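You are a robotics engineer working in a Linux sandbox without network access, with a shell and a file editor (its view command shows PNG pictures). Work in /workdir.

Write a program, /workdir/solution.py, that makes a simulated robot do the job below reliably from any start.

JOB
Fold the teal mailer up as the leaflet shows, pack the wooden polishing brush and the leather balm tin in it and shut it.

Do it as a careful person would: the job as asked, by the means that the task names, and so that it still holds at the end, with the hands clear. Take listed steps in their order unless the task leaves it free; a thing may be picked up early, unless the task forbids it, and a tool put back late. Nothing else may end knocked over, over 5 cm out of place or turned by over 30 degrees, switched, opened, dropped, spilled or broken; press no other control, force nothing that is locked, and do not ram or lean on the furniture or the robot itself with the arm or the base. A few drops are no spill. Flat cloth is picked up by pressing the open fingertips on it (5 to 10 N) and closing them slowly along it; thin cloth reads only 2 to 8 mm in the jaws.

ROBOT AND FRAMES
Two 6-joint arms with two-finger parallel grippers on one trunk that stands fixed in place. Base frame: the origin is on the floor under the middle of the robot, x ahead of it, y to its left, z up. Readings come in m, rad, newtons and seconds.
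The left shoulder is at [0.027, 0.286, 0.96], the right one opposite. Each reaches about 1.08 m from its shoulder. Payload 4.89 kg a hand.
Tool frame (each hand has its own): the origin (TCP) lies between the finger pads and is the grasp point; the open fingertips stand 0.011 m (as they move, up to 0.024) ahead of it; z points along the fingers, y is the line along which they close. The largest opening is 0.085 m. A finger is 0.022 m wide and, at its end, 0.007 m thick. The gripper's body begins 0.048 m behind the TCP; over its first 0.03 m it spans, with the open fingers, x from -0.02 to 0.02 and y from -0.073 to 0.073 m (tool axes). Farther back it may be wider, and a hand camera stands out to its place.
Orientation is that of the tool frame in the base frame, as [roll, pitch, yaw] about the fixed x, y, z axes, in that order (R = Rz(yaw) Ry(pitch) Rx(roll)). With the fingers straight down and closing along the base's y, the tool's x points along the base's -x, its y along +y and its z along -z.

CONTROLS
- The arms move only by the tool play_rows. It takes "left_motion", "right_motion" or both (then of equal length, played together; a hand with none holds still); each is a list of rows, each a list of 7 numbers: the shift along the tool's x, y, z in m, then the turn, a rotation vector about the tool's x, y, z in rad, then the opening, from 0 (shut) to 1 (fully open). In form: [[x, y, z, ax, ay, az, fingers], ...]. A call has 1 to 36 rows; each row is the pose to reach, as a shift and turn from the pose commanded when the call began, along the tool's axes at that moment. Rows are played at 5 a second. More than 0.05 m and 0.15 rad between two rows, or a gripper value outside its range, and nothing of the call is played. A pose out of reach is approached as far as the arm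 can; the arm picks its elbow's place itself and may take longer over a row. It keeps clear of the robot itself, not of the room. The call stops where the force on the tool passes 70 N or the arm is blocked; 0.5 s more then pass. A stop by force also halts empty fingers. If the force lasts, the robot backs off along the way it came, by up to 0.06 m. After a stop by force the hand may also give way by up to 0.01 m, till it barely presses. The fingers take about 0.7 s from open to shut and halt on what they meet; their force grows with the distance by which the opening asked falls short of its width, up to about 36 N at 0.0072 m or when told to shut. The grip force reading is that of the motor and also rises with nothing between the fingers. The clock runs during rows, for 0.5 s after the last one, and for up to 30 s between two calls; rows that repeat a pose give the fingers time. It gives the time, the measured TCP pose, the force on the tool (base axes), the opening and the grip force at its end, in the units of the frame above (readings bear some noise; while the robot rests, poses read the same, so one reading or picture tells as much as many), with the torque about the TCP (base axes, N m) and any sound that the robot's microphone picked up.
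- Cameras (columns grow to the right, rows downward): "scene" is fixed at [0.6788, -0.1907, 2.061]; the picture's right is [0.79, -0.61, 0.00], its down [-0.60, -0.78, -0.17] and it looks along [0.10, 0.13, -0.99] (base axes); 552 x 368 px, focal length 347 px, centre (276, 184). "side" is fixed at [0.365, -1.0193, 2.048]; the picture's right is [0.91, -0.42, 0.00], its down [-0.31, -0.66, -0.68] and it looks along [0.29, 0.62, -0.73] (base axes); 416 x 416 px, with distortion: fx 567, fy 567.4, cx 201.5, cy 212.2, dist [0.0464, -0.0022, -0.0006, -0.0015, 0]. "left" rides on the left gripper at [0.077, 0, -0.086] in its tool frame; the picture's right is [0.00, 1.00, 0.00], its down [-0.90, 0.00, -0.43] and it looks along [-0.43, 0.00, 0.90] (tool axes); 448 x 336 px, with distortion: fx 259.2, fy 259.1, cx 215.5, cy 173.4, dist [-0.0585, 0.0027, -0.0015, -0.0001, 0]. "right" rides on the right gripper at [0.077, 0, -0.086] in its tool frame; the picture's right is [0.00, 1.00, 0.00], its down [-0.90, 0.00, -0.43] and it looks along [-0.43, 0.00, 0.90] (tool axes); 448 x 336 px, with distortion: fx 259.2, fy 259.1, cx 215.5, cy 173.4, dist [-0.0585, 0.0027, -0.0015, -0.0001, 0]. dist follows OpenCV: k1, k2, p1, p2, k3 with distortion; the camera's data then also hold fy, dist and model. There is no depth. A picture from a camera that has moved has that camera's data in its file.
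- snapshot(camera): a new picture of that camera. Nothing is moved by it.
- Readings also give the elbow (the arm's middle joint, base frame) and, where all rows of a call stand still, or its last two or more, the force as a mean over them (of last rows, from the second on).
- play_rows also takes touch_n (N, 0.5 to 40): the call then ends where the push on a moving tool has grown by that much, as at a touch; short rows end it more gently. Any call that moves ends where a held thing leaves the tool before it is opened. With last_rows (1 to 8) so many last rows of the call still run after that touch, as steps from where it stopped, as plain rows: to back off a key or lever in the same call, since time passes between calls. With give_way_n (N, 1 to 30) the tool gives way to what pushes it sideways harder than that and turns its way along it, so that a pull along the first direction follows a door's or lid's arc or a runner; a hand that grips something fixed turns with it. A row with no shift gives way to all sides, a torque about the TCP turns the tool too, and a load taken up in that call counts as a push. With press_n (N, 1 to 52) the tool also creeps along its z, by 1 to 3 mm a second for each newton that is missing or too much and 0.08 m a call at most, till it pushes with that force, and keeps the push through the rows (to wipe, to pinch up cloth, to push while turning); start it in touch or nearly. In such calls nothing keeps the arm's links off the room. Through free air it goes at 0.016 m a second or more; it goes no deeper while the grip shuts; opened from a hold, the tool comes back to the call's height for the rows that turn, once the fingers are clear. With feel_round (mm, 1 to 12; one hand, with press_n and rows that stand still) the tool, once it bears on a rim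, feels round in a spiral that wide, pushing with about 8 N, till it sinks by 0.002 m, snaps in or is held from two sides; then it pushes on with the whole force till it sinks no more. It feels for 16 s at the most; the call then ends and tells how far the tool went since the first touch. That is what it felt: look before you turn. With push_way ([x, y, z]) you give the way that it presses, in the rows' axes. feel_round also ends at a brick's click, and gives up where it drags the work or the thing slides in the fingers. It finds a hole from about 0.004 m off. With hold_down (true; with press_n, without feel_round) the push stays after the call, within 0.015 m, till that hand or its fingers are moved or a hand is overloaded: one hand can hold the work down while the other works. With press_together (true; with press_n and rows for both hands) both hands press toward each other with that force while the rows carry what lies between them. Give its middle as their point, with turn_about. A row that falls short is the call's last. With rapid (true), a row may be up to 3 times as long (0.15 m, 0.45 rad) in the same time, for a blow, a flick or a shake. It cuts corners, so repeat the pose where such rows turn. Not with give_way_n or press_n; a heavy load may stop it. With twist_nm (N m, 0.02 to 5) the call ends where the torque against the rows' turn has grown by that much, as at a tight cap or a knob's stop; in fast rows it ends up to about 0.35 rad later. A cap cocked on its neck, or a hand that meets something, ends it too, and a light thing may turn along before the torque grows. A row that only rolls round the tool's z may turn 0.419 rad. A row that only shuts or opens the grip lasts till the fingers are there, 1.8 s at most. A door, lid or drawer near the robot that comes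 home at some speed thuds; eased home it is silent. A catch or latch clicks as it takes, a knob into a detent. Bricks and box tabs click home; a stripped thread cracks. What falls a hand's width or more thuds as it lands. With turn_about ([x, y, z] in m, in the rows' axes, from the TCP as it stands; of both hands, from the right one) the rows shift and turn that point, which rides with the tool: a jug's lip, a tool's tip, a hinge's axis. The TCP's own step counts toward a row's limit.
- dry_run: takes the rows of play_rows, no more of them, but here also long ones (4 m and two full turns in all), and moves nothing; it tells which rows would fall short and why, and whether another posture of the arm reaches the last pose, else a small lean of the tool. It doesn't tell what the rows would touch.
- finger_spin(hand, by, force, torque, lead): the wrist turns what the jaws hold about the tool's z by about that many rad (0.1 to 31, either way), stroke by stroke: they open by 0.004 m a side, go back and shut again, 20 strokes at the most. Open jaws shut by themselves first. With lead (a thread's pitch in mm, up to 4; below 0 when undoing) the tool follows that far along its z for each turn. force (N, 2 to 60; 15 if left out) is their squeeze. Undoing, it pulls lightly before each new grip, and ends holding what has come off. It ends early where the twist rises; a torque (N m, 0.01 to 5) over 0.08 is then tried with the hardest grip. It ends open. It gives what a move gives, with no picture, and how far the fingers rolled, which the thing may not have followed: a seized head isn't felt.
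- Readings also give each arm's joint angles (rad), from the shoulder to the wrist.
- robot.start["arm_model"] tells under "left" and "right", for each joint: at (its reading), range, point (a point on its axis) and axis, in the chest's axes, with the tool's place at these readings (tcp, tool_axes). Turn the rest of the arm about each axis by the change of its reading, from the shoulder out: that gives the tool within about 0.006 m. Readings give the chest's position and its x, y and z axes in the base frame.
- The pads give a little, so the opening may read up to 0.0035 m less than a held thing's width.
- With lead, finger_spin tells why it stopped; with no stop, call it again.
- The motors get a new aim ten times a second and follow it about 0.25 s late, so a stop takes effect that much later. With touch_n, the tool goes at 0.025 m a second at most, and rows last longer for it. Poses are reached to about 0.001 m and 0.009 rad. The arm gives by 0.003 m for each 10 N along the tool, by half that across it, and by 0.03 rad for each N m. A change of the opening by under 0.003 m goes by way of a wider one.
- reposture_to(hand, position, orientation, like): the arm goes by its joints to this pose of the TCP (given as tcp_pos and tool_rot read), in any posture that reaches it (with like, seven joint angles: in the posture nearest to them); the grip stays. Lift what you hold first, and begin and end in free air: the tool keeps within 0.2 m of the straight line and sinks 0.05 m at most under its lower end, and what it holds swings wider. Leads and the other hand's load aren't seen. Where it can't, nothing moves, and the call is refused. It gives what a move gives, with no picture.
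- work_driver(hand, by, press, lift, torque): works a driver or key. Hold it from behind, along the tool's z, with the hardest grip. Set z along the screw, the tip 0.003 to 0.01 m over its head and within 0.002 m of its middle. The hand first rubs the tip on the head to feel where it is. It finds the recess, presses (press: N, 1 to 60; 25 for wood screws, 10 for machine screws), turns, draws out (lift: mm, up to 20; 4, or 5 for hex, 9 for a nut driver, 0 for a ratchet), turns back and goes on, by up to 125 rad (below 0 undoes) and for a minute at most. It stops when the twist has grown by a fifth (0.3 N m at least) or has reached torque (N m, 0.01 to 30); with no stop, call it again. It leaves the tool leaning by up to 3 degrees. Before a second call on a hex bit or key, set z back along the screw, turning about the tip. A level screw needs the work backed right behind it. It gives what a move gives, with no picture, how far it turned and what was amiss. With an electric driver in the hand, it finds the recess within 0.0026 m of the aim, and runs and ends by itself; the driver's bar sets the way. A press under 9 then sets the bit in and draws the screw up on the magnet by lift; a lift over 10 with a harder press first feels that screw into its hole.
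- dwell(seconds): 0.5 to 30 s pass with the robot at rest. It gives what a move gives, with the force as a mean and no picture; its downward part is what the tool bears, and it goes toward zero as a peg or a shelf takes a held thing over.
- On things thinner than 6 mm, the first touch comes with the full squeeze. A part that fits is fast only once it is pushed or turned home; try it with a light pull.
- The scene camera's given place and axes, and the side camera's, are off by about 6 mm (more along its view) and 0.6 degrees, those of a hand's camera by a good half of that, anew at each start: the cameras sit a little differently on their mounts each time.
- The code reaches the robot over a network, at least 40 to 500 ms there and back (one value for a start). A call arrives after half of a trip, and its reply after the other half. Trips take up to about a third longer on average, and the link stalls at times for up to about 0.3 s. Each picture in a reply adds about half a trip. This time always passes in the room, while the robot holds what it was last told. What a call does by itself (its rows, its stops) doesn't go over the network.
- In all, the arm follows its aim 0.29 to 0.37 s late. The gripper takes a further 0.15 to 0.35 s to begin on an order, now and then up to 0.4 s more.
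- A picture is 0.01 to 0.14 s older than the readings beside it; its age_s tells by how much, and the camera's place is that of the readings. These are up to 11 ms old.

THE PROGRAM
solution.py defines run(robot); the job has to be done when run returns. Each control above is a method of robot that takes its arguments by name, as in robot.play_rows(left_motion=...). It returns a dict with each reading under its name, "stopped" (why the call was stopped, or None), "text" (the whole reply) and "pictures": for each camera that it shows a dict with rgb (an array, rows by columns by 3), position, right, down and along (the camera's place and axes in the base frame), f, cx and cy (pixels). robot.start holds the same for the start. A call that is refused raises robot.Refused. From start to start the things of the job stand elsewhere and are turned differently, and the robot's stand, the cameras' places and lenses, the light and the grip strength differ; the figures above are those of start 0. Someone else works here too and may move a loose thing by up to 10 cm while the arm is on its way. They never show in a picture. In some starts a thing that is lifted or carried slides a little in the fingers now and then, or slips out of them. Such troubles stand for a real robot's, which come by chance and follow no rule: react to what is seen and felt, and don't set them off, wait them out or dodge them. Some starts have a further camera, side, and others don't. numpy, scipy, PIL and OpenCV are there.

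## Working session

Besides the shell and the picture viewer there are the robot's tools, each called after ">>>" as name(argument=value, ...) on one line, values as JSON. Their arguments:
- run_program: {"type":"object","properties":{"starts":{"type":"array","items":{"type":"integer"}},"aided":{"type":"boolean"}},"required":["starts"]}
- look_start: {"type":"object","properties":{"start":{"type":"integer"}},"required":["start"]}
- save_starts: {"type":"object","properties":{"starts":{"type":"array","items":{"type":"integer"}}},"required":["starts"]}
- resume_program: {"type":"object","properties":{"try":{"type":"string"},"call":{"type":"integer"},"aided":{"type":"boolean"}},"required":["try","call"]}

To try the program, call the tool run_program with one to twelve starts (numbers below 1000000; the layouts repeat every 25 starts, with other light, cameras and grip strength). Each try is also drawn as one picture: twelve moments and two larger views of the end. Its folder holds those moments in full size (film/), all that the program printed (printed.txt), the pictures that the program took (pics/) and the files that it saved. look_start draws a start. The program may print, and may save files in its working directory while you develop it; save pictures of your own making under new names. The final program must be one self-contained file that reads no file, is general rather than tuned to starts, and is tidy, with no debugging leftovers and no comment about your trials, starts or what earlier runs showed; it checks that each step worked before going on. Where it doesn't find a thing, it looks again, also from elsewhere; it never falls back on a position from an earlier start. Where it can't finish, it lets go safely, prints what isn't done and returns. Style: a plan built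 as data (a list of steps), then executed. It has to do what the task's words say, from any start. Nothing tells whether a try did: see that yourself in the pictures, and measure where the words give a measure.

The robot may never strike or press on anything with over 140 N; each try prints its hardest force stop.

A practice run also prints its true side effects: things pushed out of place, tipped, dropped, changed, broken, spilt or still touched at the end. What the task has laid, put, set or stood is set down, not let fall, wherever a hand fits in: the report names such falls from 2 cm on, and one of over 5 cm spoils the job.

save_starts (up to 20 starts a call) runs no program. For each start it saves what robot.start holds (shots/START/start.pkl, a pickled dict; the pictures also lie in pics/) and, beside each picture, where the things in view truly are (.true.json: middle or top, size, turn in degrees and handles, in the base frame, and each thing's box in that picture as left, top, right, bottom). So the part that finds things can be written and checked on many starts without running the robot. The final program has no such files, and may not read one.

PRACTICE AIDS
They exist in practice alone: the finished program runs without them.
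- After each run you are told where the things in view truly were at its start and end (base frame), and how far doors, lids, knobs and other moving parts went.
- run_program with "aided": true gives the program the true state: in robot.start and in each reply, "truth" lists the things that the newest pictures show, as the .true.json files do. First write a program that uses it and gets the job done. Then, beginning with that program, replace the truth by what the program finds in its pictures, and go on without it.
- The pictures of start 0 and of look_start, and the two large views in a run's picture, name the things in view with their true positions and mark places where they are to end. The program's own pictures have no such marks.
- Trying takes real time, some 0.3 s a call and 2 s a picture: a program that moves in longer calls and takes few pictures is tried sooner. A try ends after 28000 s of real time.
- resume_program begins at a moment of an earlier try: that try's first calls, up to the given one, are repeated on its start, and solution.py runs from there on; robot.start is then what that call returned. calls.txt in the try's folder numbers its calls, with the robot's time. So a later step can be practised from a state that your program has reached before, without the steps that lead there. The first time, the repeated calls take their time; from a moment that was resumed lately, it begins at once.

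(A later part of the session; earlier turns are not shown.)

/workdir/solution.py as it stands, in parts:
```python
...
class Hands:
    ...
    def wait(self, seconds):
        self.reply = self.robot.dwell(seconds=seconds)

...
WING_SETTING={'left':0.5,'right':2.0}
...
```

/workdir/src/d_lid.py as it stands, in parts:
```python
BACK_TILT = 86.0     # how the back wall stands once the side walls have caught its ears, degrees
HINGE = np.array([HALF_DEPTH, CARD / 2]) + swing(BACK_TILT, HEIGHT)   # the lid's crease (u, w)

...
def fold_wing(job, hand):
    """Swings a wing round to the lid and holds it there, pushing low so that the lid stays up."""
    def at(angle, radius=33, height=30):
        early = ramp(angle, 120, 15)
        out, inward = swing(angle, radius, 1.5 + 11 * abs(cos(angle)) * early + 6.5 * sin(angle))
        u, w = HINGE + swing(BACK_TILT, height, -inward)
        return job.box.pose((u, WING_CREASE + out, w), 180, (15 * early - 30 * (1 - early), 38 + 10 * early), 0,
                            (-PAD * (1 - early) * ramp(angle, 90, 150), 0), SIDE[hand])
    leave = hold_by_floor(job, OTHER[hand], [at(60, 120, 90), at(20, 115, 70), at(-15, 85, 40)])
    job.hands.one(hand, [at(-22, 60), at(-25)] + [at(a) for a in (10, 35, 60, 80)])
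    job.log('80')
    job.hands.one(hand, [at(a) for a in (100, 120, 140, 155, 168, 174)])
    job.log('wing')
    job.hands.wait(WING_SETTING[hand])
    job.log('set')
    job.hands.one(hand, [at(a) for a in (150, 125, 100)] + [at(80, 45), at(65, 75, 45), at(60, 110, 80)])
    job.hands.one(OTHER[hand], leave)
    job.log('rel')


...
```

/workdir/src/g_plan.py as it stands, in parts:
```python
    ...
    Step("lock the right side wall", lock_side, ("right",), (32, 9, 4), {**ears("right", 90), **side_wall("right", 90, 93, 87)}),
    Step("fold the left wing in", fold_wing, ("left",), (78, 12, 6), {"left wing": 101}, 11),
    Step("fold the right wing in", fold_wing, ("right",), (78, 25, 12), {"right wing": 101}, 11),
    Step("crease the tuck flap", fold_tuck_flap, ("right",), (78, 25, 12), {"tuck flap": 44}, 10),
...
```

```bash
cd /workdir && for s in 122 126; do echo == $s; grep -n "look" runs/041_start$s/log.txt | tail -7 | cut -c1-250; grep -n "^lid\|ajar" runs/041_start$s/log.txt | cut -c1-200; done
```

```text
== 122
56:== look12 t=277 670,-47,0.1 a=0.89 F=88 B=85 lfe=90 lbe=90 low=90 lwt=93 liw=87 rfe=90 rbe=90 row=90 rwt=93 riw=87  TRUE [0, 1, 1],0 lfe=90 lw=7 low=90 lwt=94 liw=85 rfe=90 row=90 rwt=94 riw=85
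61:== look13 t=296 670,-47,-0.1 a=0.93 F=88 B=85 lfe=90 lbe=90 lw=94 low=90 lwt=93 liw=87 rfe=90 rbe=90 row=90 rwt=93 riw=87  TRUE [0, 1, 1],-0 lfe=90 lw=94 low=90 lwt=94 liw=86 rfe=90 row=90 rwt=94 riw=86
66:== look14 t=320 670,-47,-0.1 a=0.94 F=88 B=84 L=4 lfe=90 lbe=90 lw=94 low=90 lwt=93 liw=87 rfe=90 rbe=90 rw=97 row=90 rwt=93 riw=87  TRUE [0, 1, 1],0 lfe=90 lw=94 low=90 lwt=93 liw=86 rfe=90 rw=98 row=90 rwt=93 riw=86
70:== look15 t=342 673,-47,0.8 a=0.93 F=88 B=83 T=44 lfe=90 lbe=90 lw=94 low=90 lwt=93 liw=87 rfe=90 rbe=90 rw=97 row=90 rwt=93 riw=87  TRUE [2, 0, 1],1 T=43 lfe=90 lw=94 low=90 lwt=93 liw=86 rfe=90 rw=98 row=90 rwt=93 riw=86
79:== look16 t=370 673,-48,0.8 a=0.95 F=88 B=83 T=44 lfe=90 lbe=90 lw=93 low=90 lwt=93 liw=87 rfe=90 rbe=90 rw=98 row=91 rwt=92 riw=87  TRUE [-1, 0, 1],0 T=43 lfe=90 lw=94 low=90 lwt=93 liw=86 rfe=90 rw=98 row=90 rwt=93 riw=86
88:== look17 t=401 673,-48,0.9 a=0.95 F=88 B=83 T=44 lfe=90 lbe=90 lw=93 low=90 lwt=93 liw=87 rfe=90 rbe=90 rw=98 row=91 rwt=92 riw=87  TRUE [-1, 1, 1],0 T=43 lfe=90 lw=94 low=90 lwt=93 liw=86 rfe=90 rw=98 row=90 rwt=93 riw=86
96:== look18 t=430 673,-48,1.1 a=0.96 F=87 B=91 L=98 T=85 lfe=90 lbe=90 lw=93 low=90 lwt=92 liw=87 rfe=90 rbe=90 rw=98 row=90 rwt=92 riw=87  TRUE [0, 1, 1],0 F=89 L=91 lfe=90 lw=94 low=90 lwt=93 liw=86 rfe=90 rw=98 row=90 rwt=93 riw=87
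90:lid t=414 L [-1, 0, 14] R [-1, -2, 4] l[1, 0, 6] w 0 64  TRUE [0, 1, 1],0 F=89 B=91 L=27 T=97 lfe=90 lbe=90 lw=94 low=90 lwt=93 liw=86 rw=98 rwt=93
91:lid t=416 L [0, 0, 13] R [-5, -1, 6] l[2, 0, 6] r[-2, -1, 2] w 0 50  TRUE [0, 1, 1],0 F=89 B=90 L=50 T=116 lfe=90 lbe=90 lw=94 low=90 lwt=93 liw=86 rw=98 rwt=93
92:lid t=418 L [0, 1, 13] R [-4, -2, 6] l[2, 0, 6] r[-1, -1, 2] w 0 48  TRUE [0, 1, 1],0 F=89 B=89 L=66 T=116 lfe=90 lbe=90 lw=94 low=90 lwt=93 liw=86 rw=98 rwt=93
93:lid t=420 L [0, 1, 14] R [3, 0, 3] l[2, 0, 6] r[2, 0, 2] w 0 54  TRUE [0, 1, 1],0 F=89 B=91 L=72 T=108 lfe=90 lbe=90 lw=94 low=90 lwt=93 liw=86 rw=98 rwt=93
94:lid t=422 L [0, 1, 13] R [2, 0, 7] l[2, 0, 6] r[2, 0, 3] w 0 72  TRUE [0, 1, 1],0 F=89 B=91 L=91 T=89 lfe=90 lbe=90 lw=94 low=90 lwt=93 liw=86 rw=98 rwt=93
97:   ajar -1.1
== 126
54:== look11 t=318 676,-49,0.5 a=0.86 F=84 B=86 lfe=90 lbe=90 low=90 lwt=92 liw=87 rfe=90 rbe=90 row=90 rwt=93 riw=87  TRUE [2, 2, 1],0 lfe=90 lw=7 low=90 lwt=93 liw=86 rfe=90 row=90 rwt=94 riw=86
59:== look12 t=341 676,-50,0.3 a=0.89 F=85 B=84 L=3 lfe=90 lbe=90 lw=95 low=89 lwt=92 liw=87 rfe=90 rbe=90 row=90 rwt=93 riw=87  TRUE [0, 0, 1],-1 lfe=90 lw=96 low=90 lwt=92 liw=87 rfe=90 row=90 rwt=93 riw=86
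64:== look13 t=366 676,-48,0.3 a=0.91 F=84 B=85 L=3 lfe=90 lbe=90 lw=96 low=90 lwt=92 liw=87 rfe=90 rbe=90 rw=98 row=89 rwt=92 riw=87  TRUE [-1, 1, 1],-0 lfe=90 lw=96 low=90 lwt=92 liw=88 rfe=90 rw=99 row=90 rwt=92 riw=87
68:== look14 t=393 677,-48,0.4 a=0.90 F=84 B=83 T=46 lfe=90 lbe=90 lw=97 low=91 lwt=92 liw=87 rfe=90 rbe=90 rw=97 row=89 rwt=92 riw=87  TRUE [0, -1, 1],-0 T=46 lfe=90 lw=96 low=90 lwt=92 liw=88 rfe=90 rw=99 row=90 rwt=92 riw=87
77:== look15 t=428 677,-48,0.5 a=0.91 F=84 B=83 T=46 lfe=90 lbe=90 lw=96 low=91 lwt=92 liw=87 rfe=90 rbe=90 rw=97 row=89 rwt=92 riw=87  TRUE [-1, -1, 1],-0 T=46 lfe=90 lw=96 low=90 lwt=92 liw=88 rfe=90 rw=99 row=90 rwt=92 riw=87
86:== look16 t=465 677,-47,0.4 a=0.86 F=84 B=83 T=46 lfe=90 lbe=90 lw=97 low=91 lwt=92 liw=87 rfe=90 rbe=90 rw=97 row=88 rwt=92 riw=87  TRUE [-1, -1, 1],-0 T=46 lfe=90 lw=96 low=90 lwt=92 liw=88 rfe=90 rw=99 row=90 rwt=92 riw=87
95:== look17 t=505 677,-48,0.6 a=0.94 F=84 B=89 L=91 T=88 lfe=90 lbe=90 lw=97 low=91 lwt=92 liw=87 rfe=90 rbe=90 rw=97 row=89 rwt=92 riw=87  TRUE [0, -2, 1],1 F=86 L=94 lfe=90 lw=96 low=90 lwt=92 liw=88 rfe=90 rw=99 row=90 rwt=91 riw=88
89:lid t=488 L [0, 1, 15] R [-2, -2, 4] l[2, -1, 8] r[0, 0, 2] w 0 65  TRUE [-1, -2, 1],-0 F=86 B=91 L=29 T=94 lfe=90 lbe=90 lw=96 low=90 lwt=92 liw=88 rw=99 rwt=92
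90:lid t=490 L [0, -1, 15] R [-5, -2, 4] l[2, 0, 7] r[-2, 0, 3] w 0 47  TRUE [0, -2, 1],-0 F=86 B=88 L=53 T=116 lfe=90 lbe=90 lw=96 low=90 lwt=92 liw=88 rw=99 rwt=91
91:lid t=492 L [0, 2, 16] R [-3, 0, 5] l[2, 0, 7] r[0, 0, 3] w 0 47  TRUE [0, -2, 1],-0 F=86 B=87 L=67 T=115 lfe=90 lbe=90 lw=96 low=90 lwt=92 liw=88 rw=99 rwt=91
92:lid t=495 L [0, 2, 14] R [-3, -2, 4] l[2, 0, 7] r[0, 0, 3] w 0 53  TRUE [0, -2, 1],1 F=86 B=87 L=76 T=98 lfe=90 lbe=90 lw=96 low=90 lwt=92 liw=88 rw=99 rwt=91
93:lid t=497 L [0, 0, 16] R [1, 1, 5] l[2, 0, 7] r[1, 0, 3] w 0 71  TRUE [0, -2, 1],1 F=86 B=88 L=94 T=86 lfe=90 lbe=90 lw=96 low=90 lwt=92 liw=88 rw=99 rwt=91
96:   ajar 0.7
```

```bash
cd /workdir && python3 - <<'E'
p='src/d_lid.py'; s=open(p).read()
s=s.replace("job.hands.wait(WING_SETTING[hand])","job.hands.wait(WING_SETTING)")
s=s.replace("HINGE = np.array","WING_SETTING = 1.0   # held overfolded this long, a wing springs back to just inside square, s\nHINGE = np.array",1)
open(p,'w').write(s)
p='src/g_plan.py'; s=open(p).read()
s=s.replace('{"left wing": 101}, 11)','{"left wing": 96}, 6)').replace('{"right wing": 101}, 11)','{"right wing": 96}, 6)')
open(p,'w').write(s)
E
python3 mkfinal.py && diff final_040.py solution.py; md5sum solution.py
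```

```text
1320 lines; longest 130 0 over 130
843a844
> WING_SETTING = 1.0   # held overfolded this long, a wing springs back to just inside square, s
878c879
<     job.hands.wait(SETTING - 2)
---
>     job.hands.wait(WING_SETTING)
1271,1272c1272,1273
<     Step("fold the left wing in", fold_wing, ("left",), (78, 12, 6), {"left wing": 101}, 11),
<     Step("fold the right wing in", fold_wing, ("right",), (78, 25, 12), {"right wing": 101}, 11),
---
>     Step("fold the left wing in", fold_wing, ("left",), (78, 12, 6), {"left wing": 96}, 6),
>     Step("fold the right wing in", fold_wing, ("right",), (78, 25, 12), {"right wing": 96}, 6),
3fe461a98567cad53f10fbadc339a746  solution.py
```

>>> run_program(starts=[134,135,136,137,138,139,140,141,142,143,144,145], aided=false)

```text
start 134: the program ran to its end; ended at 493 s after 223 calls; force stops 0; side effects: none; picture: runs/042_start134/film.png
truly, at the start (base frame, m): teal mailer middle [0.73, -0.089, 0.821], turned -89.0 degrees; wooden polishing brush middle [0.785, -0.373, 0.834], turned -78.0 degrees; teal mailer inside top [0.734, -0.089, 0.823], turned -89.0 degrees; leather balm tin middle [0.757, 0.315, 0.832], turned -65.0 degrees; teal mailer left front ear middle [0.633, 0.037, 0.821], turned to -0.0 degrees (shut 90.0, open 0.0); teal mailer left inner wall middle [0.726, 0.115, 0.821], turned to 0.0 degrees (shut 90.0, open 0.0); teal mailer left wall top middle [0.726, 0.081, 0.821], turned to 0.0 degrees (shut 90.0, open 0.0); teal mailer right front ear middle [0.638, -0.22, 0.821], turned to -0.0 degrees (shut 90.0, open 0.0); teal mailer left outer wall middle [0.727, 0.046, 0.821], turned to 0.0 degrees (shut 90.0, open 0.0); teal mailer front wall middle [0.635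, -0.091, 0.821], turned to 0.0 degrees (shut 90.0, open 0.0); teal mailer right inner wall middle [0.734, -0.293, 0.821], turned to 0.0 degrees (shut 90.0, open 0.0); teal mailer right wall top middle [0.733, -0.259, 0.821], turned to 0.0 degrees (shut 90.0, open 0.0); teal mailer right outer wall middle [0.733, -0.224, 0.821], turned to 0.0 degrees (shut 90.0, open 0.0); teal mailer left back ear middle [0.821, 0.041, 0.821], turned to 0.0 degrees (shut 90.0, open 0.0)
truly, at the end (base frame, m): teal mailer middle [0.672, -0.048, 0.821], turned -90.0 degrees; wooden polishing brush middle [0.678, -0.024, 0.837], turned -39.0 degrees; teal mailer inside top [0.676, -0.048, 0.823], turned -90.0 degrees; leather balm tin middle [0.696, -0.086, 0.835], turned -106.0 degrees; teal mailer right wall top middle [0.672, -0.148, 0.884], turned to 92.8 degrees (shut 90.0, open 0.0); teal mailer left wall top middle [0.673, 0.052, 0.884], turned to 91.7 degrees (shut 90.0, open 0.0); teal mailer left front ear middle [0.636, 0.052, 0.853], turned to 89.5 degrees (shut 90.0, open 0.0); teal mailer right front ear middle [0.635, -0.148, 0.853], turned to 89.5 degrees (shut 90.0, open 0.0); teal mailer right lid wing middle [0.672, -0.138, 0.859], turned to 93.8 degrees (shut 90.0, open 0.0); teal mailer left lid wing middle [0.673, 0.043, 0.859], turned to 93.4 degrees (shut 90.0, open 0.0); teal mailer left outer wall middle [0.673, 0.056, 0.853], turned to 89.6 degrees (shut 90.0, open 0.0); teal mailer right outer wall middle [0.672, -0.151, 0.853], turned to 89.6 degrees (shut 90.0, open 0.0); teal mailer left inner wall middle [0.673, 0.049, 0.853], turned to 87.7 degrees (shut 90.0, open 0.0); teal mailer right inner wall middle [0.672, -0.144, 0.853], turned to 86.5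 degrees (shut 90.0, open 0.0); teal mailer lid middle [0.672, -0.048, 0.882], turned to 90.9 degrees (shut 90.0, open 0.0); teal mailer front wall middle [0.607, -0.047, 0.853], turned to 86.9 degrees (shut 90.0, open 0.0)
truly, parts that move: teal mailer left front ear turns from 90 (shut) to 0 (open) degrees: -0 at the start, -2.7 to 154.3 on the way, 89.5 at the end; teal mailer left inner wall turns from 90 (shut) to 0 (open) degrees: 0 at the start, 0 to 108.9 on the way, 87.7 at the end; teal mailer left wall top turns from 90 (shut) to 0 (open) degrees: 0 at the start, 0 to 98.3 on the way, 91.7 at the end; teal mailer right front ear turns from 90 (shut) to 0 (open) degrees: -0 at the start, -2.7 to 155.1 on the way, 89.5 at the end; teal mailer left outer wall turns from 90 (shut) to 0 (open) degrees: 0 at the start, 0 to 95.7 on the way, 89.6 at the end; teal mailer front wall turns from 90 (shut) to 0 (open) degrees: 0 at the start, -4.9 to 135.8 on the way, 86.9 at the end; teal mailer right inner wall turns from 90 (shut) to 0 (open) degrees: 0 at the start, 0 to 110 on the way, 86.5 at the end; teal mailer right wall top turns from 90 (shut) to 0 (open) degrees: 0 at the start, 0 to 98.6 on the way, 92.8 at the end
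The mailer is folded, packed and shut.

start 135: the program ran to its end; ended at 426 s after 211 calls; force stops 0; side effects: none; picture: runs/042_start135/film.png
truly, at the start (base frame, m): teal mailer middle [0.715, -0.022, 0.821], turned -103.0 degrees; wooden polishing brush middle [0.746, -0.352, 0.834], turned -105.0 degrees; teal mailer inside top [0.719, -0.023, 0.823], turned -103.0 degrees; leather balm tin middle [0.782, 0.301, 0.832], turned -92.0 degrees; teal mailer left front ear middle [0.652, 0.125, 0.821], turned to -0.0 degrees (shut 90.0, open 0.0); teal mailer left inner wall middle [0.761, 0.177, 0.821], turned to 0.0 degrees (shut 90.0, open 0.0); teal mailer left wall top middle [0.753, 0.143, 0.821], turned to 0.0 degrees (shut 90.0, open 0.0); teal mailer right front ear middle [0.594, -0.126, 0.821], turned to -0.0 degrees (shut 90.0, open 0.0); teal mailer left outer wall middle [0.745, 0.11, 0.821], turned to 0.0 degrees (shut 90.0, open 0.0); teal mailer right inner wall middle [0.668, -0.221, 0.821], turned to 0.0 degrees (shut 90.0, open 0.0); teal mailer right wall top middle [0.676, -0.187, 0.821], turned to 0.0 degrees (shut 90.0, open 0.0); teal mailer front wall middle [0.622, 0.0, 0.821], turned to 0.0 degrees (shut 90.0, open 0.0); teal mailer right outer wall middle [0.684, -0.153, 0.821], turned to 0.0 degrees (shut 90.0, open 0.0); teal mailer left back ear middle [0.836, 0.082, 0.821], turned to 0.0 degrees (shut 90.0, open 0.0); teal mailer right back ear middle [0.777, -0.169, 0.821], turned to 0.0 degrees (shut 90.0, open 0.0); teal mailer back wall middle [0.808, -0.044, 0.821], turned to -0.0 degrees (shut 90.0, open 0.0)
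truly, at the end (base frame, m): teal mailer middle [0.676, -0.047, 0.821], turned -90.0 degrees; wooden polishing brush middle [0.682, -0.021, 0.837], turned -39.0 degrees; teal mailer inside top [0.68, -0.047, 0.823], turned -90.0 degrees; leather balm tin middle [0.698, -0.083, 0.835], turned -129.0 degrees; teal mailer right wall top middle [0.675, -0.147, 0.884], turned to 91.7 degrees (shut 90.0, open 0.0); teal mailer left wall top middle [0.676, 0.053, 0.884], turned to 91.6 degrees (shut 90.0, open 0.0); teal mailer right front ear middle [0.638, -0.147, 0.853], turned to 89.5 degrees (shut 90.0, open 0.0); teal mailer left front ear middle [0.639, 0.053, 0.853], turned to 89.5 degrees (shut 90.0, open 0.0); teal mailer right lid wing middle [0.675, -0.137, 0.859], turned to 95.7 degrees (shut 90.0, open 0.0); teal mailer left lid wing middle [0.676, 0.043, 0.859], turned to 95.6 degrees (shut 90.0, open 0.0); teal mailer right outer wall middle [0.675, -0.15, 0.853], turned to 89.6 degrees (shut 90.0, open 0.0); teal mailer left outer wall middle [0.676, 0.057, 0.853], turned to 89.6 degrees (shut 90.0, open 0.0); teal mailer right inner wall middle [0.675, -0.143, 0.853], turned to 87.7 degrees (shut 90.0, open 0.0); teal mailer left inner wall middle [0.676, 0.049, 0.853], turned to 87.7 degrees (shut 90.0, open 0.0); teal mailer lid middle [0.676, -0.047, 0.882], turned to 90.9 degrees (shut 90.0, open 0.0); teal mailer front wall middle [0.61, -0.046, 0.853], turned to 86.8 degrees (shut 90.0, open 0.0)
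truly, parts that move: teal mailer left front ear turns from 90 (shut) to 0 (open) degrees: -0 at the start, -1.6 to 156.5 on the way, 89.5 at the end; teal mailer left inner wall turns from 90 (shut) to 0 (open) degrees: 0 at the start, -0.1 to 109.6 on the way, 87.7 at the end; teal mailer left wall top turns from 90 (shut) to 0 (open) degrees: 0 at the start, 0 to 98.2 on the way, 91.6 at the end; teal mailer right front ear turns from 90 (shut) to 0 (open) degrees: -0 at the start, -1.6 to 156.8 on the way, 89.5 at the end; teal mailer left outer wall turns from 90 (shut) to 0 (open) degrees: 0 at the start, 0 to 96 on the way, 89.6 at the end; teal mailer right inner wall turns from 90 (shut) to 0 (open) degrees: 0 at the start, 0 to 109.7 on the way, 87.7 at the end; teal mailer right wall top turns from 90 (shut) to 0 (open) degrees: 0 at the start, 0 to 98.2 on the way, 91.7 at the end; teal mailer front wall turns from 90 (shut) to 0 (open) degrees: 0 at the start, -5 to 135.1 on the way, 86.8 at the end
The mailer is folded, packed and shut.

start 136: the program ran to its end; ended at 262 s after 103 calls; force stops 0; side effects: none; picture: runs/042_start136/film.png
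truly, at the start (base frame, m): teal mailer middle [0.743, -0.029, 0.821], turned -105.0 degrees; wooden polishing brush middle [0.761, -0.392, 0.834], turned -81.0 degrees; teal mailer inside top [0.746, -0.03, 0.823], turned -105.0 degrees; leather balm tin middle [0.762, 0.261, 0.832], turned -78.0 degrees; teal mailer left front ear middle [0.686, 0.121, 0.821], turned to -0.0 degrees (shut 90.0, open 0.0); teal mailer left inner wall middle [0.797, 0.168, 0.821], turned to 0.0 degrees (shut 90.0, open 0.0); teal mailer left wall top middle [0.788, 0.135, 0.821], turned to 0.0 degrees (shut 90.0, open 0.0); teal mailer left outer wall middle [0.778, 0.102, 0.821], turned to 0.0 degrees (shut 90.0, open 0.0); teal mailer right front ear middle [0.618, -0.127, 0.821], turned to -0.0 degrees (shut 90.0, open 0.0); teal mailer front wall middle [0.651, -0.003, 0.821], turned to 0.0 degrees (shut 90.0, open 0.0); teal mailer right inner wall middle [0.688, -0.225, 0.821], turned to 0.0 degrees (shut 90.0, open 0.0); teal mailer right wall top middle [0.697, -0.192, 0.821], turned to 0.0 degrees (shut 90.0, open 0.0); teal mailer right outer wall middle [0.707, -0.159, 0.821], turned to 0.0 degrees (shut 90.0, open 0.0); teal mailer left back ear middle [0.868, 0.07, 0.821], turned to 0.0 degrees (shut 90.0, open 0.0); brush drawer middle [0.76, 0.345, 0.686], slid to 0.0 (shut 0.0, open 0.36); teal mailer right back ear middle [0.799, -0.178, 0.821], turned to 0.0 degrees (shut 90.0, open 0.0)
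truly, at the end (base frame, m): teal mailer middle [0.663, -0.035, 0.822], turned -89.0 degrees; wooden polishing brush middle [0.761, -0.392, 0.834], turned -81.0 degrees; teal mailer inside top [0.667, -0.035, 0.823], turned -89.0 degrees; leather balm tin middle [0.762, 0.261, 0.832], turned -78.0 degrees; teal mailer left front ear middle [0.565, 0.091, 0.821], turned to 0.0 degrees (shut 90.0, open 0.0); teal mailer right front ear middle [0.572, -0.166, 0.822], turned to 0.7 degrees (shut 90.0, open 0.0); teal mailer left outer wall middle [0.659, 0.1, 0.822], turned to 0.1 degrees (shut 90.0, open 0.0); teal mailer right outer wall middle [0.666, -0.17, 0.822], turned to 0.0 degrees (shut 90.0, open 0.0); teal mailer left wall top middle [0.658, 0.135, 0.822], turned to 0.0 degrees (shut 90.0, open 0.0); teal mailer front wall middle [0.567, -0.037, 0.821], turned to -0.2 degrees (shut 90.0, open 0.0); teal mailer right wall top middle [0.667, -0.205, 0.822], turned to -0.0 degrees (shut 90.0, open 0.0); teal mailer left inner wall middle [0.658, 0.169, 0.822], turned to -0.0 degrees (shut 90.0, open 0.0); teal mailer right inner wall middle [0.668, -0.239, 0.822], turned to -0.0 degrees (shut 90.0, open 0.0); teal mailer left back ear middle [0.753, 0.096, 0.828], turned to 0.7 degrees (shut 90.0, open 0.0); teal mailer right back ear middle [0.759, -0.161, 0.827], turned to 0.0 degrees (shut 90.0, open 0.0); teal mailer back wall middle [0.758, -0.032, 0.827], turned to 10.9 degrees (shut 90.0, open 0.0)
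truly, parts that move: teal mailer left front ear turns from 90 (shut) to 0 (open) degrees: -0 at the start, -0 to 0.1 on the way, 0 at the end; teal mailer left inner wall turns from 90 (shut) to 0 (open) degrees: 0 at the start, 0 to 0 on the way, -0 at the end; teal mailer left wall top turns from 90 (shut) to 0 (open) degrees: 0 at the start, 0 to 0.1 on the way, 0 at the end; teal mailer left outer wall turns from 90 (shut) to 0 (open) degrees: 0 at the start, 0 to 0.2 on the way, 0.1 at the end; teal mailer right front ear turns from 90 (shut) to 0 (open) degrees: -0 at the start, -0 to 0.8 on the way, 0.7 at the end; teal mailer front wall turns from 90 (shut) to 0 (open) degrees: 0 at the start, -5 to 0.1 on the way, -0.2 at the end; teal mailer right inner wall turns from 90 (shut) to 0 (open) degrees: 0 at the start, 0 to 0 on the way, -0 at the end; teal mailer right wall top turns from 90 (shut) to 0 (open) degrees: 0 at the start, 0 to 0 on the way, -0 at the end
Trying to raise the back wall: the back wall stands at 10 degrees.
Trying to raise the back wall: the back wall stands at 11 degrees.
Trying to raise the back wall: the back wall stands at 11 degrees.
Trying to raise the back wall: the back wall stands at 11 degrees.
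Trying to raise the back wall: the back wall stands at 11 degrees.
Not done: raise the back wall, raise the front wall, fold the right ears in, fold the left ears in, crease the left side wall, lock the left side wall, lock the right side wall, fold the left wing in, fold the right wing in, crease the tuck flap, pack the polishing brush, pack the balm tin, shut the lid.

start 137: the program ran to its end; ended at 427 s after 210 calls; force stops 0; side effects: none; picture: runs/042_start137/film.png
truly, at the start (base frame, m): teal mailer middle [0.763, -0.035, 0.821], turned -58.0 degrees; wooden polishing brush middle [0.749, -0.339, 0.834], turned -98.0 degrees; teal mailer inside top [0.766, -0.033, 0.823], turned -58.0 degrees; leather balm tin middle [0.803, 0.273, 0.832], turned -79.0 degrees; teal mailer left inner wall middle [0.655, 0.139, 0.821], turned to 0.0 degrees (shut 90.0, open 0.0); teal mailer left wall top middle [0.673, 0.11, 0.821], turned to 0.0 degrees (shut 90.0, open 0.0); teal mailer left front ear middle [0.615, 0.025, 0.821], turned to -0.0 degrees (shut 90.0, open 0.0); teal mailer left outer wall middle [0.692, 0.08, 0.821], turned to 0.0 degrees (shut 90.0, open 0.0); teal mailer front wall middle [0.682, -0.085, 0.821], turned to 0.0 degrees (shut 90.0, open 0.0); teal mailer right front ear middle [0.75, -0.194, 0.821], turned to -0.0 degrees (shut 90.0, open 0.0); teal mailer left back ear middle [0.775, 0.124, 0.821], turned to 0.0 degrees (shut 90.0, open 0.0); teal mailer right outer wall middle [0.834, -0.15, 0.821], turned to 0.0 degrees (shut 90.0, open 0.0); teal mailer right wall top middle [0.852, -0.179, 0.821], turned to 0.0 degrees (shut 90.0, open 0.0); teal mailer left lid wing middle [0.864, 0.164, 0.821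], turned to 0.0 degrees (shut 90.0, open 0.0); teal mailer right inner wall middle [0.87, -0.209, 0.821], turned to 0.0 degrees (shut 90.0, open 0.0); teal mailer back wall middle [0.844, 0.015, 0.821], turned to -0.0 degrees (shut 90.0, open 0.0)
truly, at the end (base frame, m): teal mailer middle [0.672, -0.046, 0.821], turned -90.0 degrees; wooden polishing brush middle [0.676, -0.021, 0.837], turned -38.0 degrees; teal mailer inside top [0.676, -0.046, 0.823], turned -90.0 degrees; leather balm tin middle [0.696, -0.083, 0.835], turned -115.0 degrees; teal mailer left wall top middle [0.671, 0.054, 0.884], turned to 91.0 degrees (shut 90.0, open 0.0); teal mailer right wall top middle [0.672, -0.146, 0.884], turned to 92.1 degrees (shut 90.0, open 0.0); teal mailer left front ear middle [0.634, 0.054, 0.853], turned to 89.5 degrees (shut 90.0, open 0.0); teal mailer right front ear middle [0.635, -0.146, 0.853], turned to 89.5 degrees (shut 90.0, open 0.0); teal mailer left lid wing middle [0.671, 0.044, 0.859], turned to 95.3 degrees (shut 90.0, open 0.0); teal mailer right lid wing middle [0.672, -0.136, 0.859], turned to 95.3 degrees (shut 90.0, open 0.0); teal mailer left outer wall middle [0.671, 0.058, 0.853], turned to 89.6 degrees (shut 90.0, open 0.0); teal mailer left inner wall middle [0.671, 0.05, 0.853], turned to 88.3 degrees (shut 90.0, open 0.0); teal mailer lid middle [0.672, -0.046, 0.882], turned to 90.9 degrees (shut 90.0, open 0.0); teal mailer right outer wall middle [0.672, -0.149, 0.853], turned to 89.6 degrees (shut 90.0, open 0.0); teal mailer right inner wall middle [0.672, -0.142, 0.853], turned to 87.3 degrees (shut 90.0, open 0.0); teal mailer front wall middle [0.606, -0.046, 0.853], turned to 87.1 degrees (shut 90.0, open 0.0)
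truly, parts that move: teal mailer left inner wall turns from 90 (shut) to 0 (open) degrees: 0 at the start, 0 to 110.5 on the way, 88.3 at the end; teal mailer left wall top turns from 90 (shut) to 0 (open) degrees: 0 at the start, 0 to 94.9 on the way, 91 at the end; teal mailer left front ear turns from 90 (shut) to 0 (open) degrees: -0 at the start, -2 to 154.5 on the way, 89.5 at the end; teal mailer left outer wall turns from 90 (shut) to 0 (open) degrees: 0 at the start, 0 to 95.6 on the way, 89.6 at the end; teal mailer front wall turns from 90 (shut) to 0 (open) degrees: 0 at the start, -4.7 to 135.3 on the way, 87.1 at the end; teal mailer right front ear turns from 90 (shut) to 0 (open) degrees: -0 at the start, -2 to 156.5 on the way, 89.5 at the end; teal mailer left back ear turns from 90 (shut) to 0 (open) degrees: 0 at the start, -9.5 to 150.4 on the way, 89.6 at the end; teal mailer right outer wall turns from 90 (shut) to 0 (open) degrees: 0 at the start, 0 to 90.4 on the way, 89.6 at the end
The mailer is folded, packed and shut.

start 138: the program ran to its end; ended at 507 s after 210 calls; force stops 0; side effects: none; picture: runs/042_start138/film.png
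truly, at the start (base frame, m): teal mailer middle [0.714, -0.06, 0.821], turned -98.0 degrees; wooden polishing brush middle [0.765, -0.376, 0.834], turned -109.0 degrees; teal mailer inside top [0.718, -0.06, 0.823], turned -98.0 degrees; leather balm tin middle [0.768, 0.291, 0.832], turned -84.0 degrees; teal mailer right inner wall middle [0.685, -0.262, 0.821], turned to 0.0 degrees (shut 90.0, open 0.0); teal mailer right front ear middle [0.603, -0.174, 0.821], turned to -0.0 degrees (shut 90.0, open 0.0); teal mailer left front ear middle [0.64, 0.081, 0.821], turned to -0.0 degrees (shut 90.0, open 0.0); teal mailer right wall top middle [0.69, -0.228, 0.821], turned to 0.0 degrees (shut 90.0, open 0.0); teal mailer right outer wall middle [0.695, -0.193, 0.821], turned to 0.0 degrees (shut 90.0, open 0.0); teal mailer left inner wall middle [0.744, 0.142, 0.821], turned to 0.0 degrees (shut 90.0, open 0.0); teal mailer left wall top middle [0.739, 0.108, 0.821], turned to 0.0 degrees (shut 90.0, open 0.0); teal mailer left outer wall middle [0.734, 0.074, 0.821], turned to 0.0 degrees (shut 90.0, open 0.0); teal mailer front wall middle [0.62, -0.046, 0.821], turned to 0.0 degrees (shut 90.0, open 0.0); teal mailer right back ear middle [0.789, -0.201, 0.821], turned to 0.0 degrees (shut 90.0, open 0.0); teal mailer left back ear middle [0.826, 0.054, 0.821], turned to 0.0 degrees (shut 90.0, open 0.0)
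truly, at the end (base frame, m): teal mailer middle [0.678, -0.05, 0.821], turned -89.0 degrees; wooden polishing brush middle [0.683, -0.026, 0.837], turned -37.0 degrees; teal mailer inside top [0.682, -0.05, 0.823], turned -89.0 degrees; leather balm tin middle [0.702, -0.088, 0.835], turned -120.0 degrees; teal mailer left wall top middle [0.677, 0.05, 0.884], turned to 93.0 degrees (shut 90.0, open 0.0); teal mailer right wall top middle [0.68, -0.15, 0.884], turned to 92.6 degrees (shut 90.0, open 0.0); teal mailer left front ear middle [0.641, 0.05, 0.852], turned to 89.6 degrees (shut 90.0, open 0.0); teal mailer right front ear middle [0.644, -0.151, 0.852], turned to 89.6 degrees (shut 90.0, open 0.0); teal mailer left lid wing middle [0.677, 0.039, 0.859], turned to 97.2 degrees (shut 90.0, open 0.0); teal mailer right lid wing middle [0.679, -0.139, 0.859], turned to 96.6 degrees (shut 90.0, open 0.0); teal mailer left outer wall middle [0.677, 0.053, 0.853], turned to 89.6 degrees (shut 90.0, open 0.0); teal mailer right outer wall middle [0.68, -0.154, 0.853], turned to 89.6 degrees (shut 90.0, open 0.0); teal mailer left inner wall middle [0.677, 0.046, 0.853], turned to 86.3 degrees (shut 90.0, open 0.0); teal mailer right inner wall middle [0.68, -0.147, 0.853], turned to 86.7 degrees (shut 90.0, open 0.0); teal mailer lid middle [0.679, -0.05, 0.882], turned to 90.9 degrees (shut 90.0, open 0.0); teal mailer front wall middle [0.614, -0.051, 0.853], turned to 89.0 degrees (shut 90.0, open 0.0)
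truly, parts that move: teal mailer right inner wall turns from 90 (shut) to 0 (open) degrees: 0 at the start, 0 to 109.7 on the way, 86.7 at the end; teal mailer right front ear turns from 90 (shut) to 0 (open) degrees: -0 at the start, -5.1 to 155.2 on the way, 89.6 at the end; teal mailer left front ear turns from 90 (shut) to 0 (open) degrees: -0 at the start, -5.1 to 155.2 on the way, 89.6 at the end; teal mailer right wall top turns from 90 (shut) to 0 (open) degrees: 0 at the start, 0 to 98.5 on the way, 92.6 at the end; teal mailer right outer wall turns from 90 (shut) to 0 (open) degrees: 0 at the start, 0 to 90.4 on the way, 89.6 at the end; teal mailer left inner wall turns from 90 (shut) to 0 (open) degrees: 0 at the start, 0 to 106.4 on the way, 86.3 at the end; teal mailer left wall top turns from 90 (shut) to 0 (open) degrees: 0 at the start, 0 to 98.1 on the way, 93 at the end; teal mailer left outer wall turns from 90 (shut) to 0 (open) degrees: 0 at the start, 0 to 95.6 on the way, 89.6 at the end
The mailer is folded, packed and shut.

start 139: the program ran to its end; ended at 475 s after 204 calls; force stops 0; side effects: none; picture: runs/042_start139/film.png
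truly, at the start (base frame, m): teal mailer middle [0.735, -0.012, 0.821], turned -62.0 degrees; wooden polishing brush middle [0.828, -0.391, 0.834], turned -126.0 degrees; teal mailer inside top [0.739, -0.011, 0.823], turned -62.0 degrees; leather balm tin middle [0.774, 0.295, 0.832], turned -51.0 degrees; teal mailer left inner wall middle [0.638, 0.167, 0.821], turned to 0.0 degrees (shut 90.0, open 0.0); teal mailer right front ear middle [0.714, -0.17, 0.821], turned to -0.0 degrees (shut 90.0, open 0.0); teal mailer left wall top middle [0.655, 0.137, 0.821], turned to 0.0 degrees (shut 90.0, open 0.0); teal mailer left front ear middle [0.591, 0.056, 0.821], turned to -0.0 degrees (shut 90.0, open 0.0); teal mailer left outer wall middle [0.671, 0.106, 0.821], turned to 0.0 degrees (shut 90.0, open 0.0); teal mailer right inner wall middle [0.833, -0.192, 0.821], turned to 0.0 degrees (shut 90.0, open 0.0); teal mailer right wall top middle [0.816, -0.162, 0.821], turned to 0.0 degrees (shut 90.0, open 0.0); teal mailer front wall middle [0.652, -0.058, 0.821], turned to 0.0 degrees (shut 90.0, open 0.0); teal mailer right outer wall middle [0.8, -0.131, 0.821], turned to 0.0 degrees (shut 90.0, open 0.0); teal mailer left back ear middle [0.757, 0.146, 0.821], turned to 0.0 degrees (shut 90.0, open 0.0); yellow polishing cloth middle [0.741, -0.625, 0.842]; teal mailer right back ear middle [0.88, -0.081, 0.821], turned to 0.0 degrees (shut 90.0, open 0.0)
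truly, at the end (base frame, m): teal mailer middle [0.627, -0.34, 0.821], turned -89.0 degrees; wooden polishing brush middle [0.828, -0.391, 0.834], turned -126.0 degrees; teal mailer inside top [0.631, -0.34, 0.823], turned -89.0 degrees; leather balm tin middle [0.774, 0.295, 0.832], turned -51.0 degrees; teal mailer right inner wall middle [0.629, -0.47, 0.903], turned to 50.6 degrees (shut 90.0, open 0.0); teal mailer left inner wall middle [0.624, -0.162, 0.886], turned to 7.7 degrees (shut 90.0, open 0.0); teal mailer left front ear middle [0.58, -0.236, 0.858], turned to 79.6 degrees (shut 90.0, open 0.0); teal mailer right front ear middle [0.583, -0.446, 0.858], turned to 79.5 degrees (shut 90.0, open 0.0); teal mailer right wall top middle [0.629, -0.485, 0.873], turned to 19.4 degrees (shut 90.0, open 0.0); teal mailer left lid wing middle [0.723, -0.223, 0.944], turned to 8.8 degrees (shut 90.0, open 0.0); teal mailer right lid wing middle [0.73, -0.454, 0.943], turned to -0.6 degrees (shut 90.0, open 0.0); teal mailer left wall top middle [0.624, -0.181, 0.858], turned to 17.8 degrees (shut 90.0, open 0.0); teal mailer tuck flap middle [0.755, -0.338, 1.027], turned to -0.0 degrees (shut 90.0, open 0.0); teal mailer right outer wall middle [0.629, -0.464, 0.846], turned to 50.3 degrees (shut 90.0, open 0.0); teal mailer front wall middle [0.554, -0.341, 0.852], turned to 74.0 degrees (shut 90.0, open 0.0); teal mailer left outer wall middle [0.625, -0.21, 0.838], turned to 32.0 degrees (shut 90.0, open 0.0)
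truly, parts that move: teal mailer left inner wall turns from 90 (shut) to 0 (open) degrees: 0 at the start, 0 to 23.4 on the way, 7.7 at the end; teal mailer right front ear turns from 90 (shut) to 0 (open) degrees: -0 at the start, -2.6 to 154.7 on the way, 79.5 at the end; teal mailer left wall top turns from 90 (shut) to 0 (open) degrees: 0 at the start, 0 to 44.3 on the way, 17.8 at the end; teal mailer left front ear turns from 90 (shut) to 0 (open) degrees: -0 at the start, -2.6 to 155.8 on the way, 79.6 at the end; teal mailer left outer wall turns from 90 (shut) to 0 (open) degrees: 0 at the start, 0 to 95.7 on the way, 32 at the end; teal mailer right inner wall turns from 90 (shut) to 0 (open) degrees: 0 at the start, 0 to 87.3 on the way, 50.6 at the end; teal mailer right wall top turns from 90 (shut) to 0 (open) degrees: 0 at the start, 0 to 40.9 on the way, 19.4 at the end; teal mailer front wall turns from 90 (shut) to 0 (open) degrees: 0 at the start, -4.5 to 135.7 on the way, 74 at the end
Trying to lock the left side wall: the left outer wall stands at 51 degrees; the left wall top stands at 22 degrees; the left inner wall stands at 12 degrees.
Trying to lock the right side wall: the right outer wall stands at 49 degrees; the right wall top stands at 35 degrees; the right inner wall stands at 34 degrees.
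Trying to lock the right side wall: the inner wall caught on the way down; the right outer wall stands at 50 degrees; the right wall top stands at 32 degrees; the right inner wall stands at 37 degrees.
Trying to lock the right side wall: the inner wall caught on the way down; the right outer wall stands at 50 degrees; the right wall top stands at 31 degrees; the right inner wall stands at 39 degrees.
Trying to lock the right side wall: the inner wall caught on the way down; the right outer wall stands at 49 degrees; the right wall top stands at 30 degrees; the right inner wall stands at 40 degrees.
Trying to lock the right side wall: the inner wall caught on the way down; the right outer wall stands at 50 degrees; the right wall top stands at 29 degrees; the right inner wall stands at 42 degrees.
Not done: lock the right side wall, fold the left wing in, fold the right wing in, crease the tuck flap, pack the polishing brush, pack the balm tin, shut the lid.

start 140: the program ran to its end; ended at 417 s after 224 calls; force stops 0; side effects: none; picture: runs/042_start140/film.png
truly, at the start (base frame, m): teal mailer middle [0.743, -0.028, 0.821], turned -75.0 degrees; wooden polishing brush middle [0.852, -0.338, 0.834], turned -90.0 degrees; teal mailer inside top [0.747, -0.027, 0.823], turned -75.0 degrees; leather balm tin middle [0.787, 0.31, 0.832], turned -107.0 degrees; teal mailer right front ear middle [0.685, -0.177, 0.821], turned to -0.0 degrees (shut 90.0, open 0.0); teal mailer right inner wall middle [0.795, -0.226, 0.821], turned to 0.0 degrees (shut 90.0, open 0.0); teal mailer right wall top middle [0.787, -0.193, 0.821], turned to 0.0 degrees (shut 90.0, open 0.0); teal mailer right outer wall middle [0.778, -0.159, 0.821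], turned to 0.0 degrees (shut 90.0, open 0.0); teal mailer front wall middle [0.651, -0.053, 0.821], turned to 0.0 degrees (shut 90.0, open 0.0); teal mailer left inner wall middle [0.691, 0.169, 0.821], turned to 0.0 degrees (shut 90.0, open 0.0); teal mailer left front ear middle [0.62, 0.072, 0.821], turned to -0.0 degrees (shut 90.0, open 0.0); teal mailer right back ear middle [0.867, -0.129, 0.821], turned to 0.0 degrees (shut 90.0, open 0.0); teal mailer left wall top middle [0.7, 0.136, 0.821], turned to 0.0 degrees (shut 90.0, open 0.0); teal mailer left outer wall middle [0.709, 0.102, 0.821], turned to 0.0 degrees (shut 90.0, open 0.0); lace drawer middle [0.76, -0.217, 0.686], slid to 0.0 (shut 0.0, open 0.36); yellow polishing cloth middle [0.741, -0.625, 0.842]
truly, at the end (base frame, m): teal mailer middle [0.673, -0.045, 0.821], turned -90.0 degrees; wooden polishing brush middle [0.678, -0.023, 0.837], turned -38.0 degrees; teal mailer inside top [0.677, -0.045, 0.823], turned -90.0 degrees; leather balm tin middle [0.696, -0.085, 0.835], turned -116.0 degrees; teal mailer left wall top middle [0.672, 0.055, 0.884], turned to 90.7 degrees (shut 90.0, open 0.0); teal mailer right wall top middle [0.673, -0.145, 0.884], turned to 93.0 degrees (shut 90.0, open 0.0); teal mailer left front ear middle [0.635, 0.055, 0.854], turned to 89.5 degrees (shut 90.0, open 0.0); teal mailer right front ear middle [0.635, -0.146, 0.854], turned to 89.5 degrees (shut 90.0, open 0.0); teal mailer left lid wing middle [0.672, 0.045, 0.859], turned to 94.8 degrees (shut 90.0, open 0.0); teal mailer right lid wing middle [0.673, -0.135, 0.859], turned to 94.9 degrees (shut 90.0, open 0.0); teal mailer left outer wall middle [0.672, 0.058, 0.853], turned to 89.6 degrees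 (shut 90.0, open 0.0); teal mailer left inner wall middle [0.672, 0.051, 0.853], turned to 88.7 degrees (shut 90.0, open 0.0); teal mailer right outer wall middle [0.673, -0.149, 0.853], turned to 89.6 degrees (shut 90.0, open 0.0); teal mailer lid middle [0.673, -0.045, 0.882], turned to 90.9 degrees (shut 90.0, open 0.0); teal mailer right inner wall middle [0.673, -0.142, 0.853], turned to 86.4 degrees (shut 90.0, open 0.0); teal mailer front wall middle [0.606, -0.045, 0.853], turned to 85.9 degrees (shut 90.0, open 0.0)
truly, parts that move: teal mailer right front ear turns from 90 (shut) to 0 (open) degrees: -0 at the start, -2.8 to 153.8 on the way, 89.5 at the end; teal mailer right inner wall turns from 90 (shut) to 0 (open) degrees: 0 at the start, 0 to 109.7 on the way, 86.4 at the end; teal mailer right wall top turns from 90 (shut) to 0 (open) degrees: 0 at the start, 0 to 98 on the way, 93 at the end; teal mailer right outer wall turns from 90 (shut) to 0 (open) degrees: 0 at the start, 0 to 90.4 on the way, 89.6 at the end; teal mailer front wall turns from 90 (shut) to 0 (open) degrees: 0 at the start, -4.9 to 135.9 on the way, 85.9 at the end; teal mailer left inner wall turns from 90 (shut) to 0 (open) degrees: 0 at the start, 0 to 109.2 on the way, 88.7 at the end; teal mailer left front ear turns from 90 (shut) to 0 (open) degrees: -0 at the start, -2.8 to 155 on the way, 89.5 at the end; teal mailer right back ear turns from 90 (shut) to 0 (open) degrees: 0 at the start, -0.6 to 151.2 on the way, 89.6 at the end
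Trying to pack the balm tin: stopped in row 8 (left hand): the held thing left the tool; the leather balm tin does not lie well in the mailer.
The mailer is folded, packed and shut.

start 141: the program ran to its end; ended at 459 s after 213 calls; force stops 0; side effects: none; picture: runs/042_start141/film.png
truly, at the start (base frame, m): teal mailer middle [0.755, 0.004, 0.821], turned -123.0 degrees; wooden polishing brush middle [0.743, -0.344, 0.834], turned -104.0 degrees; teal mailer inside top [0.758, 0.001, 0.823], turned -123.0 degrees; leather balm tin middle [0.783, 0.281, 0.832], turned -93.0 degrees; teal mailer right inner wall middle [0.643, -0.168, 0.821], turned to 0.0 degrees (shut 90.0, open 0.0); teal mailer left front ear middle [0.746, 0.163, 0.821], turned to -0.0 degrees (shut 90.0, open 0.0); teal mailer right wall top middle [0.662, -0.139, 0.821], turned to 0.0 degrees (shut 90.0, open 0.0); teal mailer front wall middle [0.675, 0.056, 0.821], turned to 0.0 degrees (shut 90.0, open 0.0); teal mailer right front ear middle [0.605, -0.053, 0.821], turned to -0.0 degrees (shut 90.0, open 0.0); teal mailer right outer wall middle [0.681, -0.11, 0.821], turned to 0.0 degrees (shut 90.0, open 0.0); teal mailer right back ear middle [0.763, -0.156, 0.821], turned to 0.0 degrees (shut 90.0, open 0.0); teal mailer left outer wall middle [0.828, 0.117, 0.821], turned to 0.0 degrees (shut 90.0, open 0.0); teal mailer left wall top middle [0.847, 0.146, 0.821], turned to 0.0 degrees (shut 90.0, open 0.0); teal mailer left inner wall middle [0.866, 0.175, 0.821], turned to 0.0 degrees (shut 90.0, open 0.0)
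truly, at the end (base frame, m): teal mailer middle [0.672, -0.043, 0.821], turned -90.0 degrees; wooden polishing brush middle [0.675, -0.02, 0.837], turned -37.0 degrees; teal mailer inside top [0.676, -0.043, 0.823], turned -90.0 degrees; leather balm tin middle [0.695, -0.081, 0.835], turned -129.0 degrees; teal mailer left wall top middle [0.672, 0.057, 0.884], turned to 92.8 degrees (shut 90.0, open 0.0); teal mailer right wall top middle [0.672, -0.143, 0.884], turned to 92.9 degrees (shut 90.0, open 0.0); teal mailer left front ear middle [0.636, 0.057, 0.852], turned to 89.6 degrees (shut 90.0, open 0.0); teal mailer right front ear middle [0.636, -0.143, 0.852], turned to 89.6 degrees (shut 90.0, open 0.0); teal mailer left lid wing middle [0.671, 0.047, 0.859], turned to 95.8 degrees (shut 90.0, open 0.0); teal mailer right lid wing middle [0.672, -0.133, 0.859], turned to 95.5 degrees (shut 90.0, open 0.0); teal mailer left outer wall middle [0.672, 0.061, 0.853], turned to 89.6 degrees (shut 90.0, open 0.0); teal mailer left inner wall middle [0.672, 0.054, 0.853], turned to 86.6 degrees (shut 90.0, open 0.0); teal mailer lid middle [0.672, -0.043, 0.882], turned to 90.9 degrees (shut 90.0, open 0.0); teal mailer right outer wall middle [0.672, -0.146, 0.853], turned to 89.6 degrees (shut 90.0, open 0.0); teal mailer right inner wall middle [0.672, -0.139, 0.853], turned to 86.5 degrees (shut 90.0, open 0.0); teal mailer front wall middle [0.607, -0.043, 0.853], turned to 89.1 degrees (shut 90.0, open 0.0)
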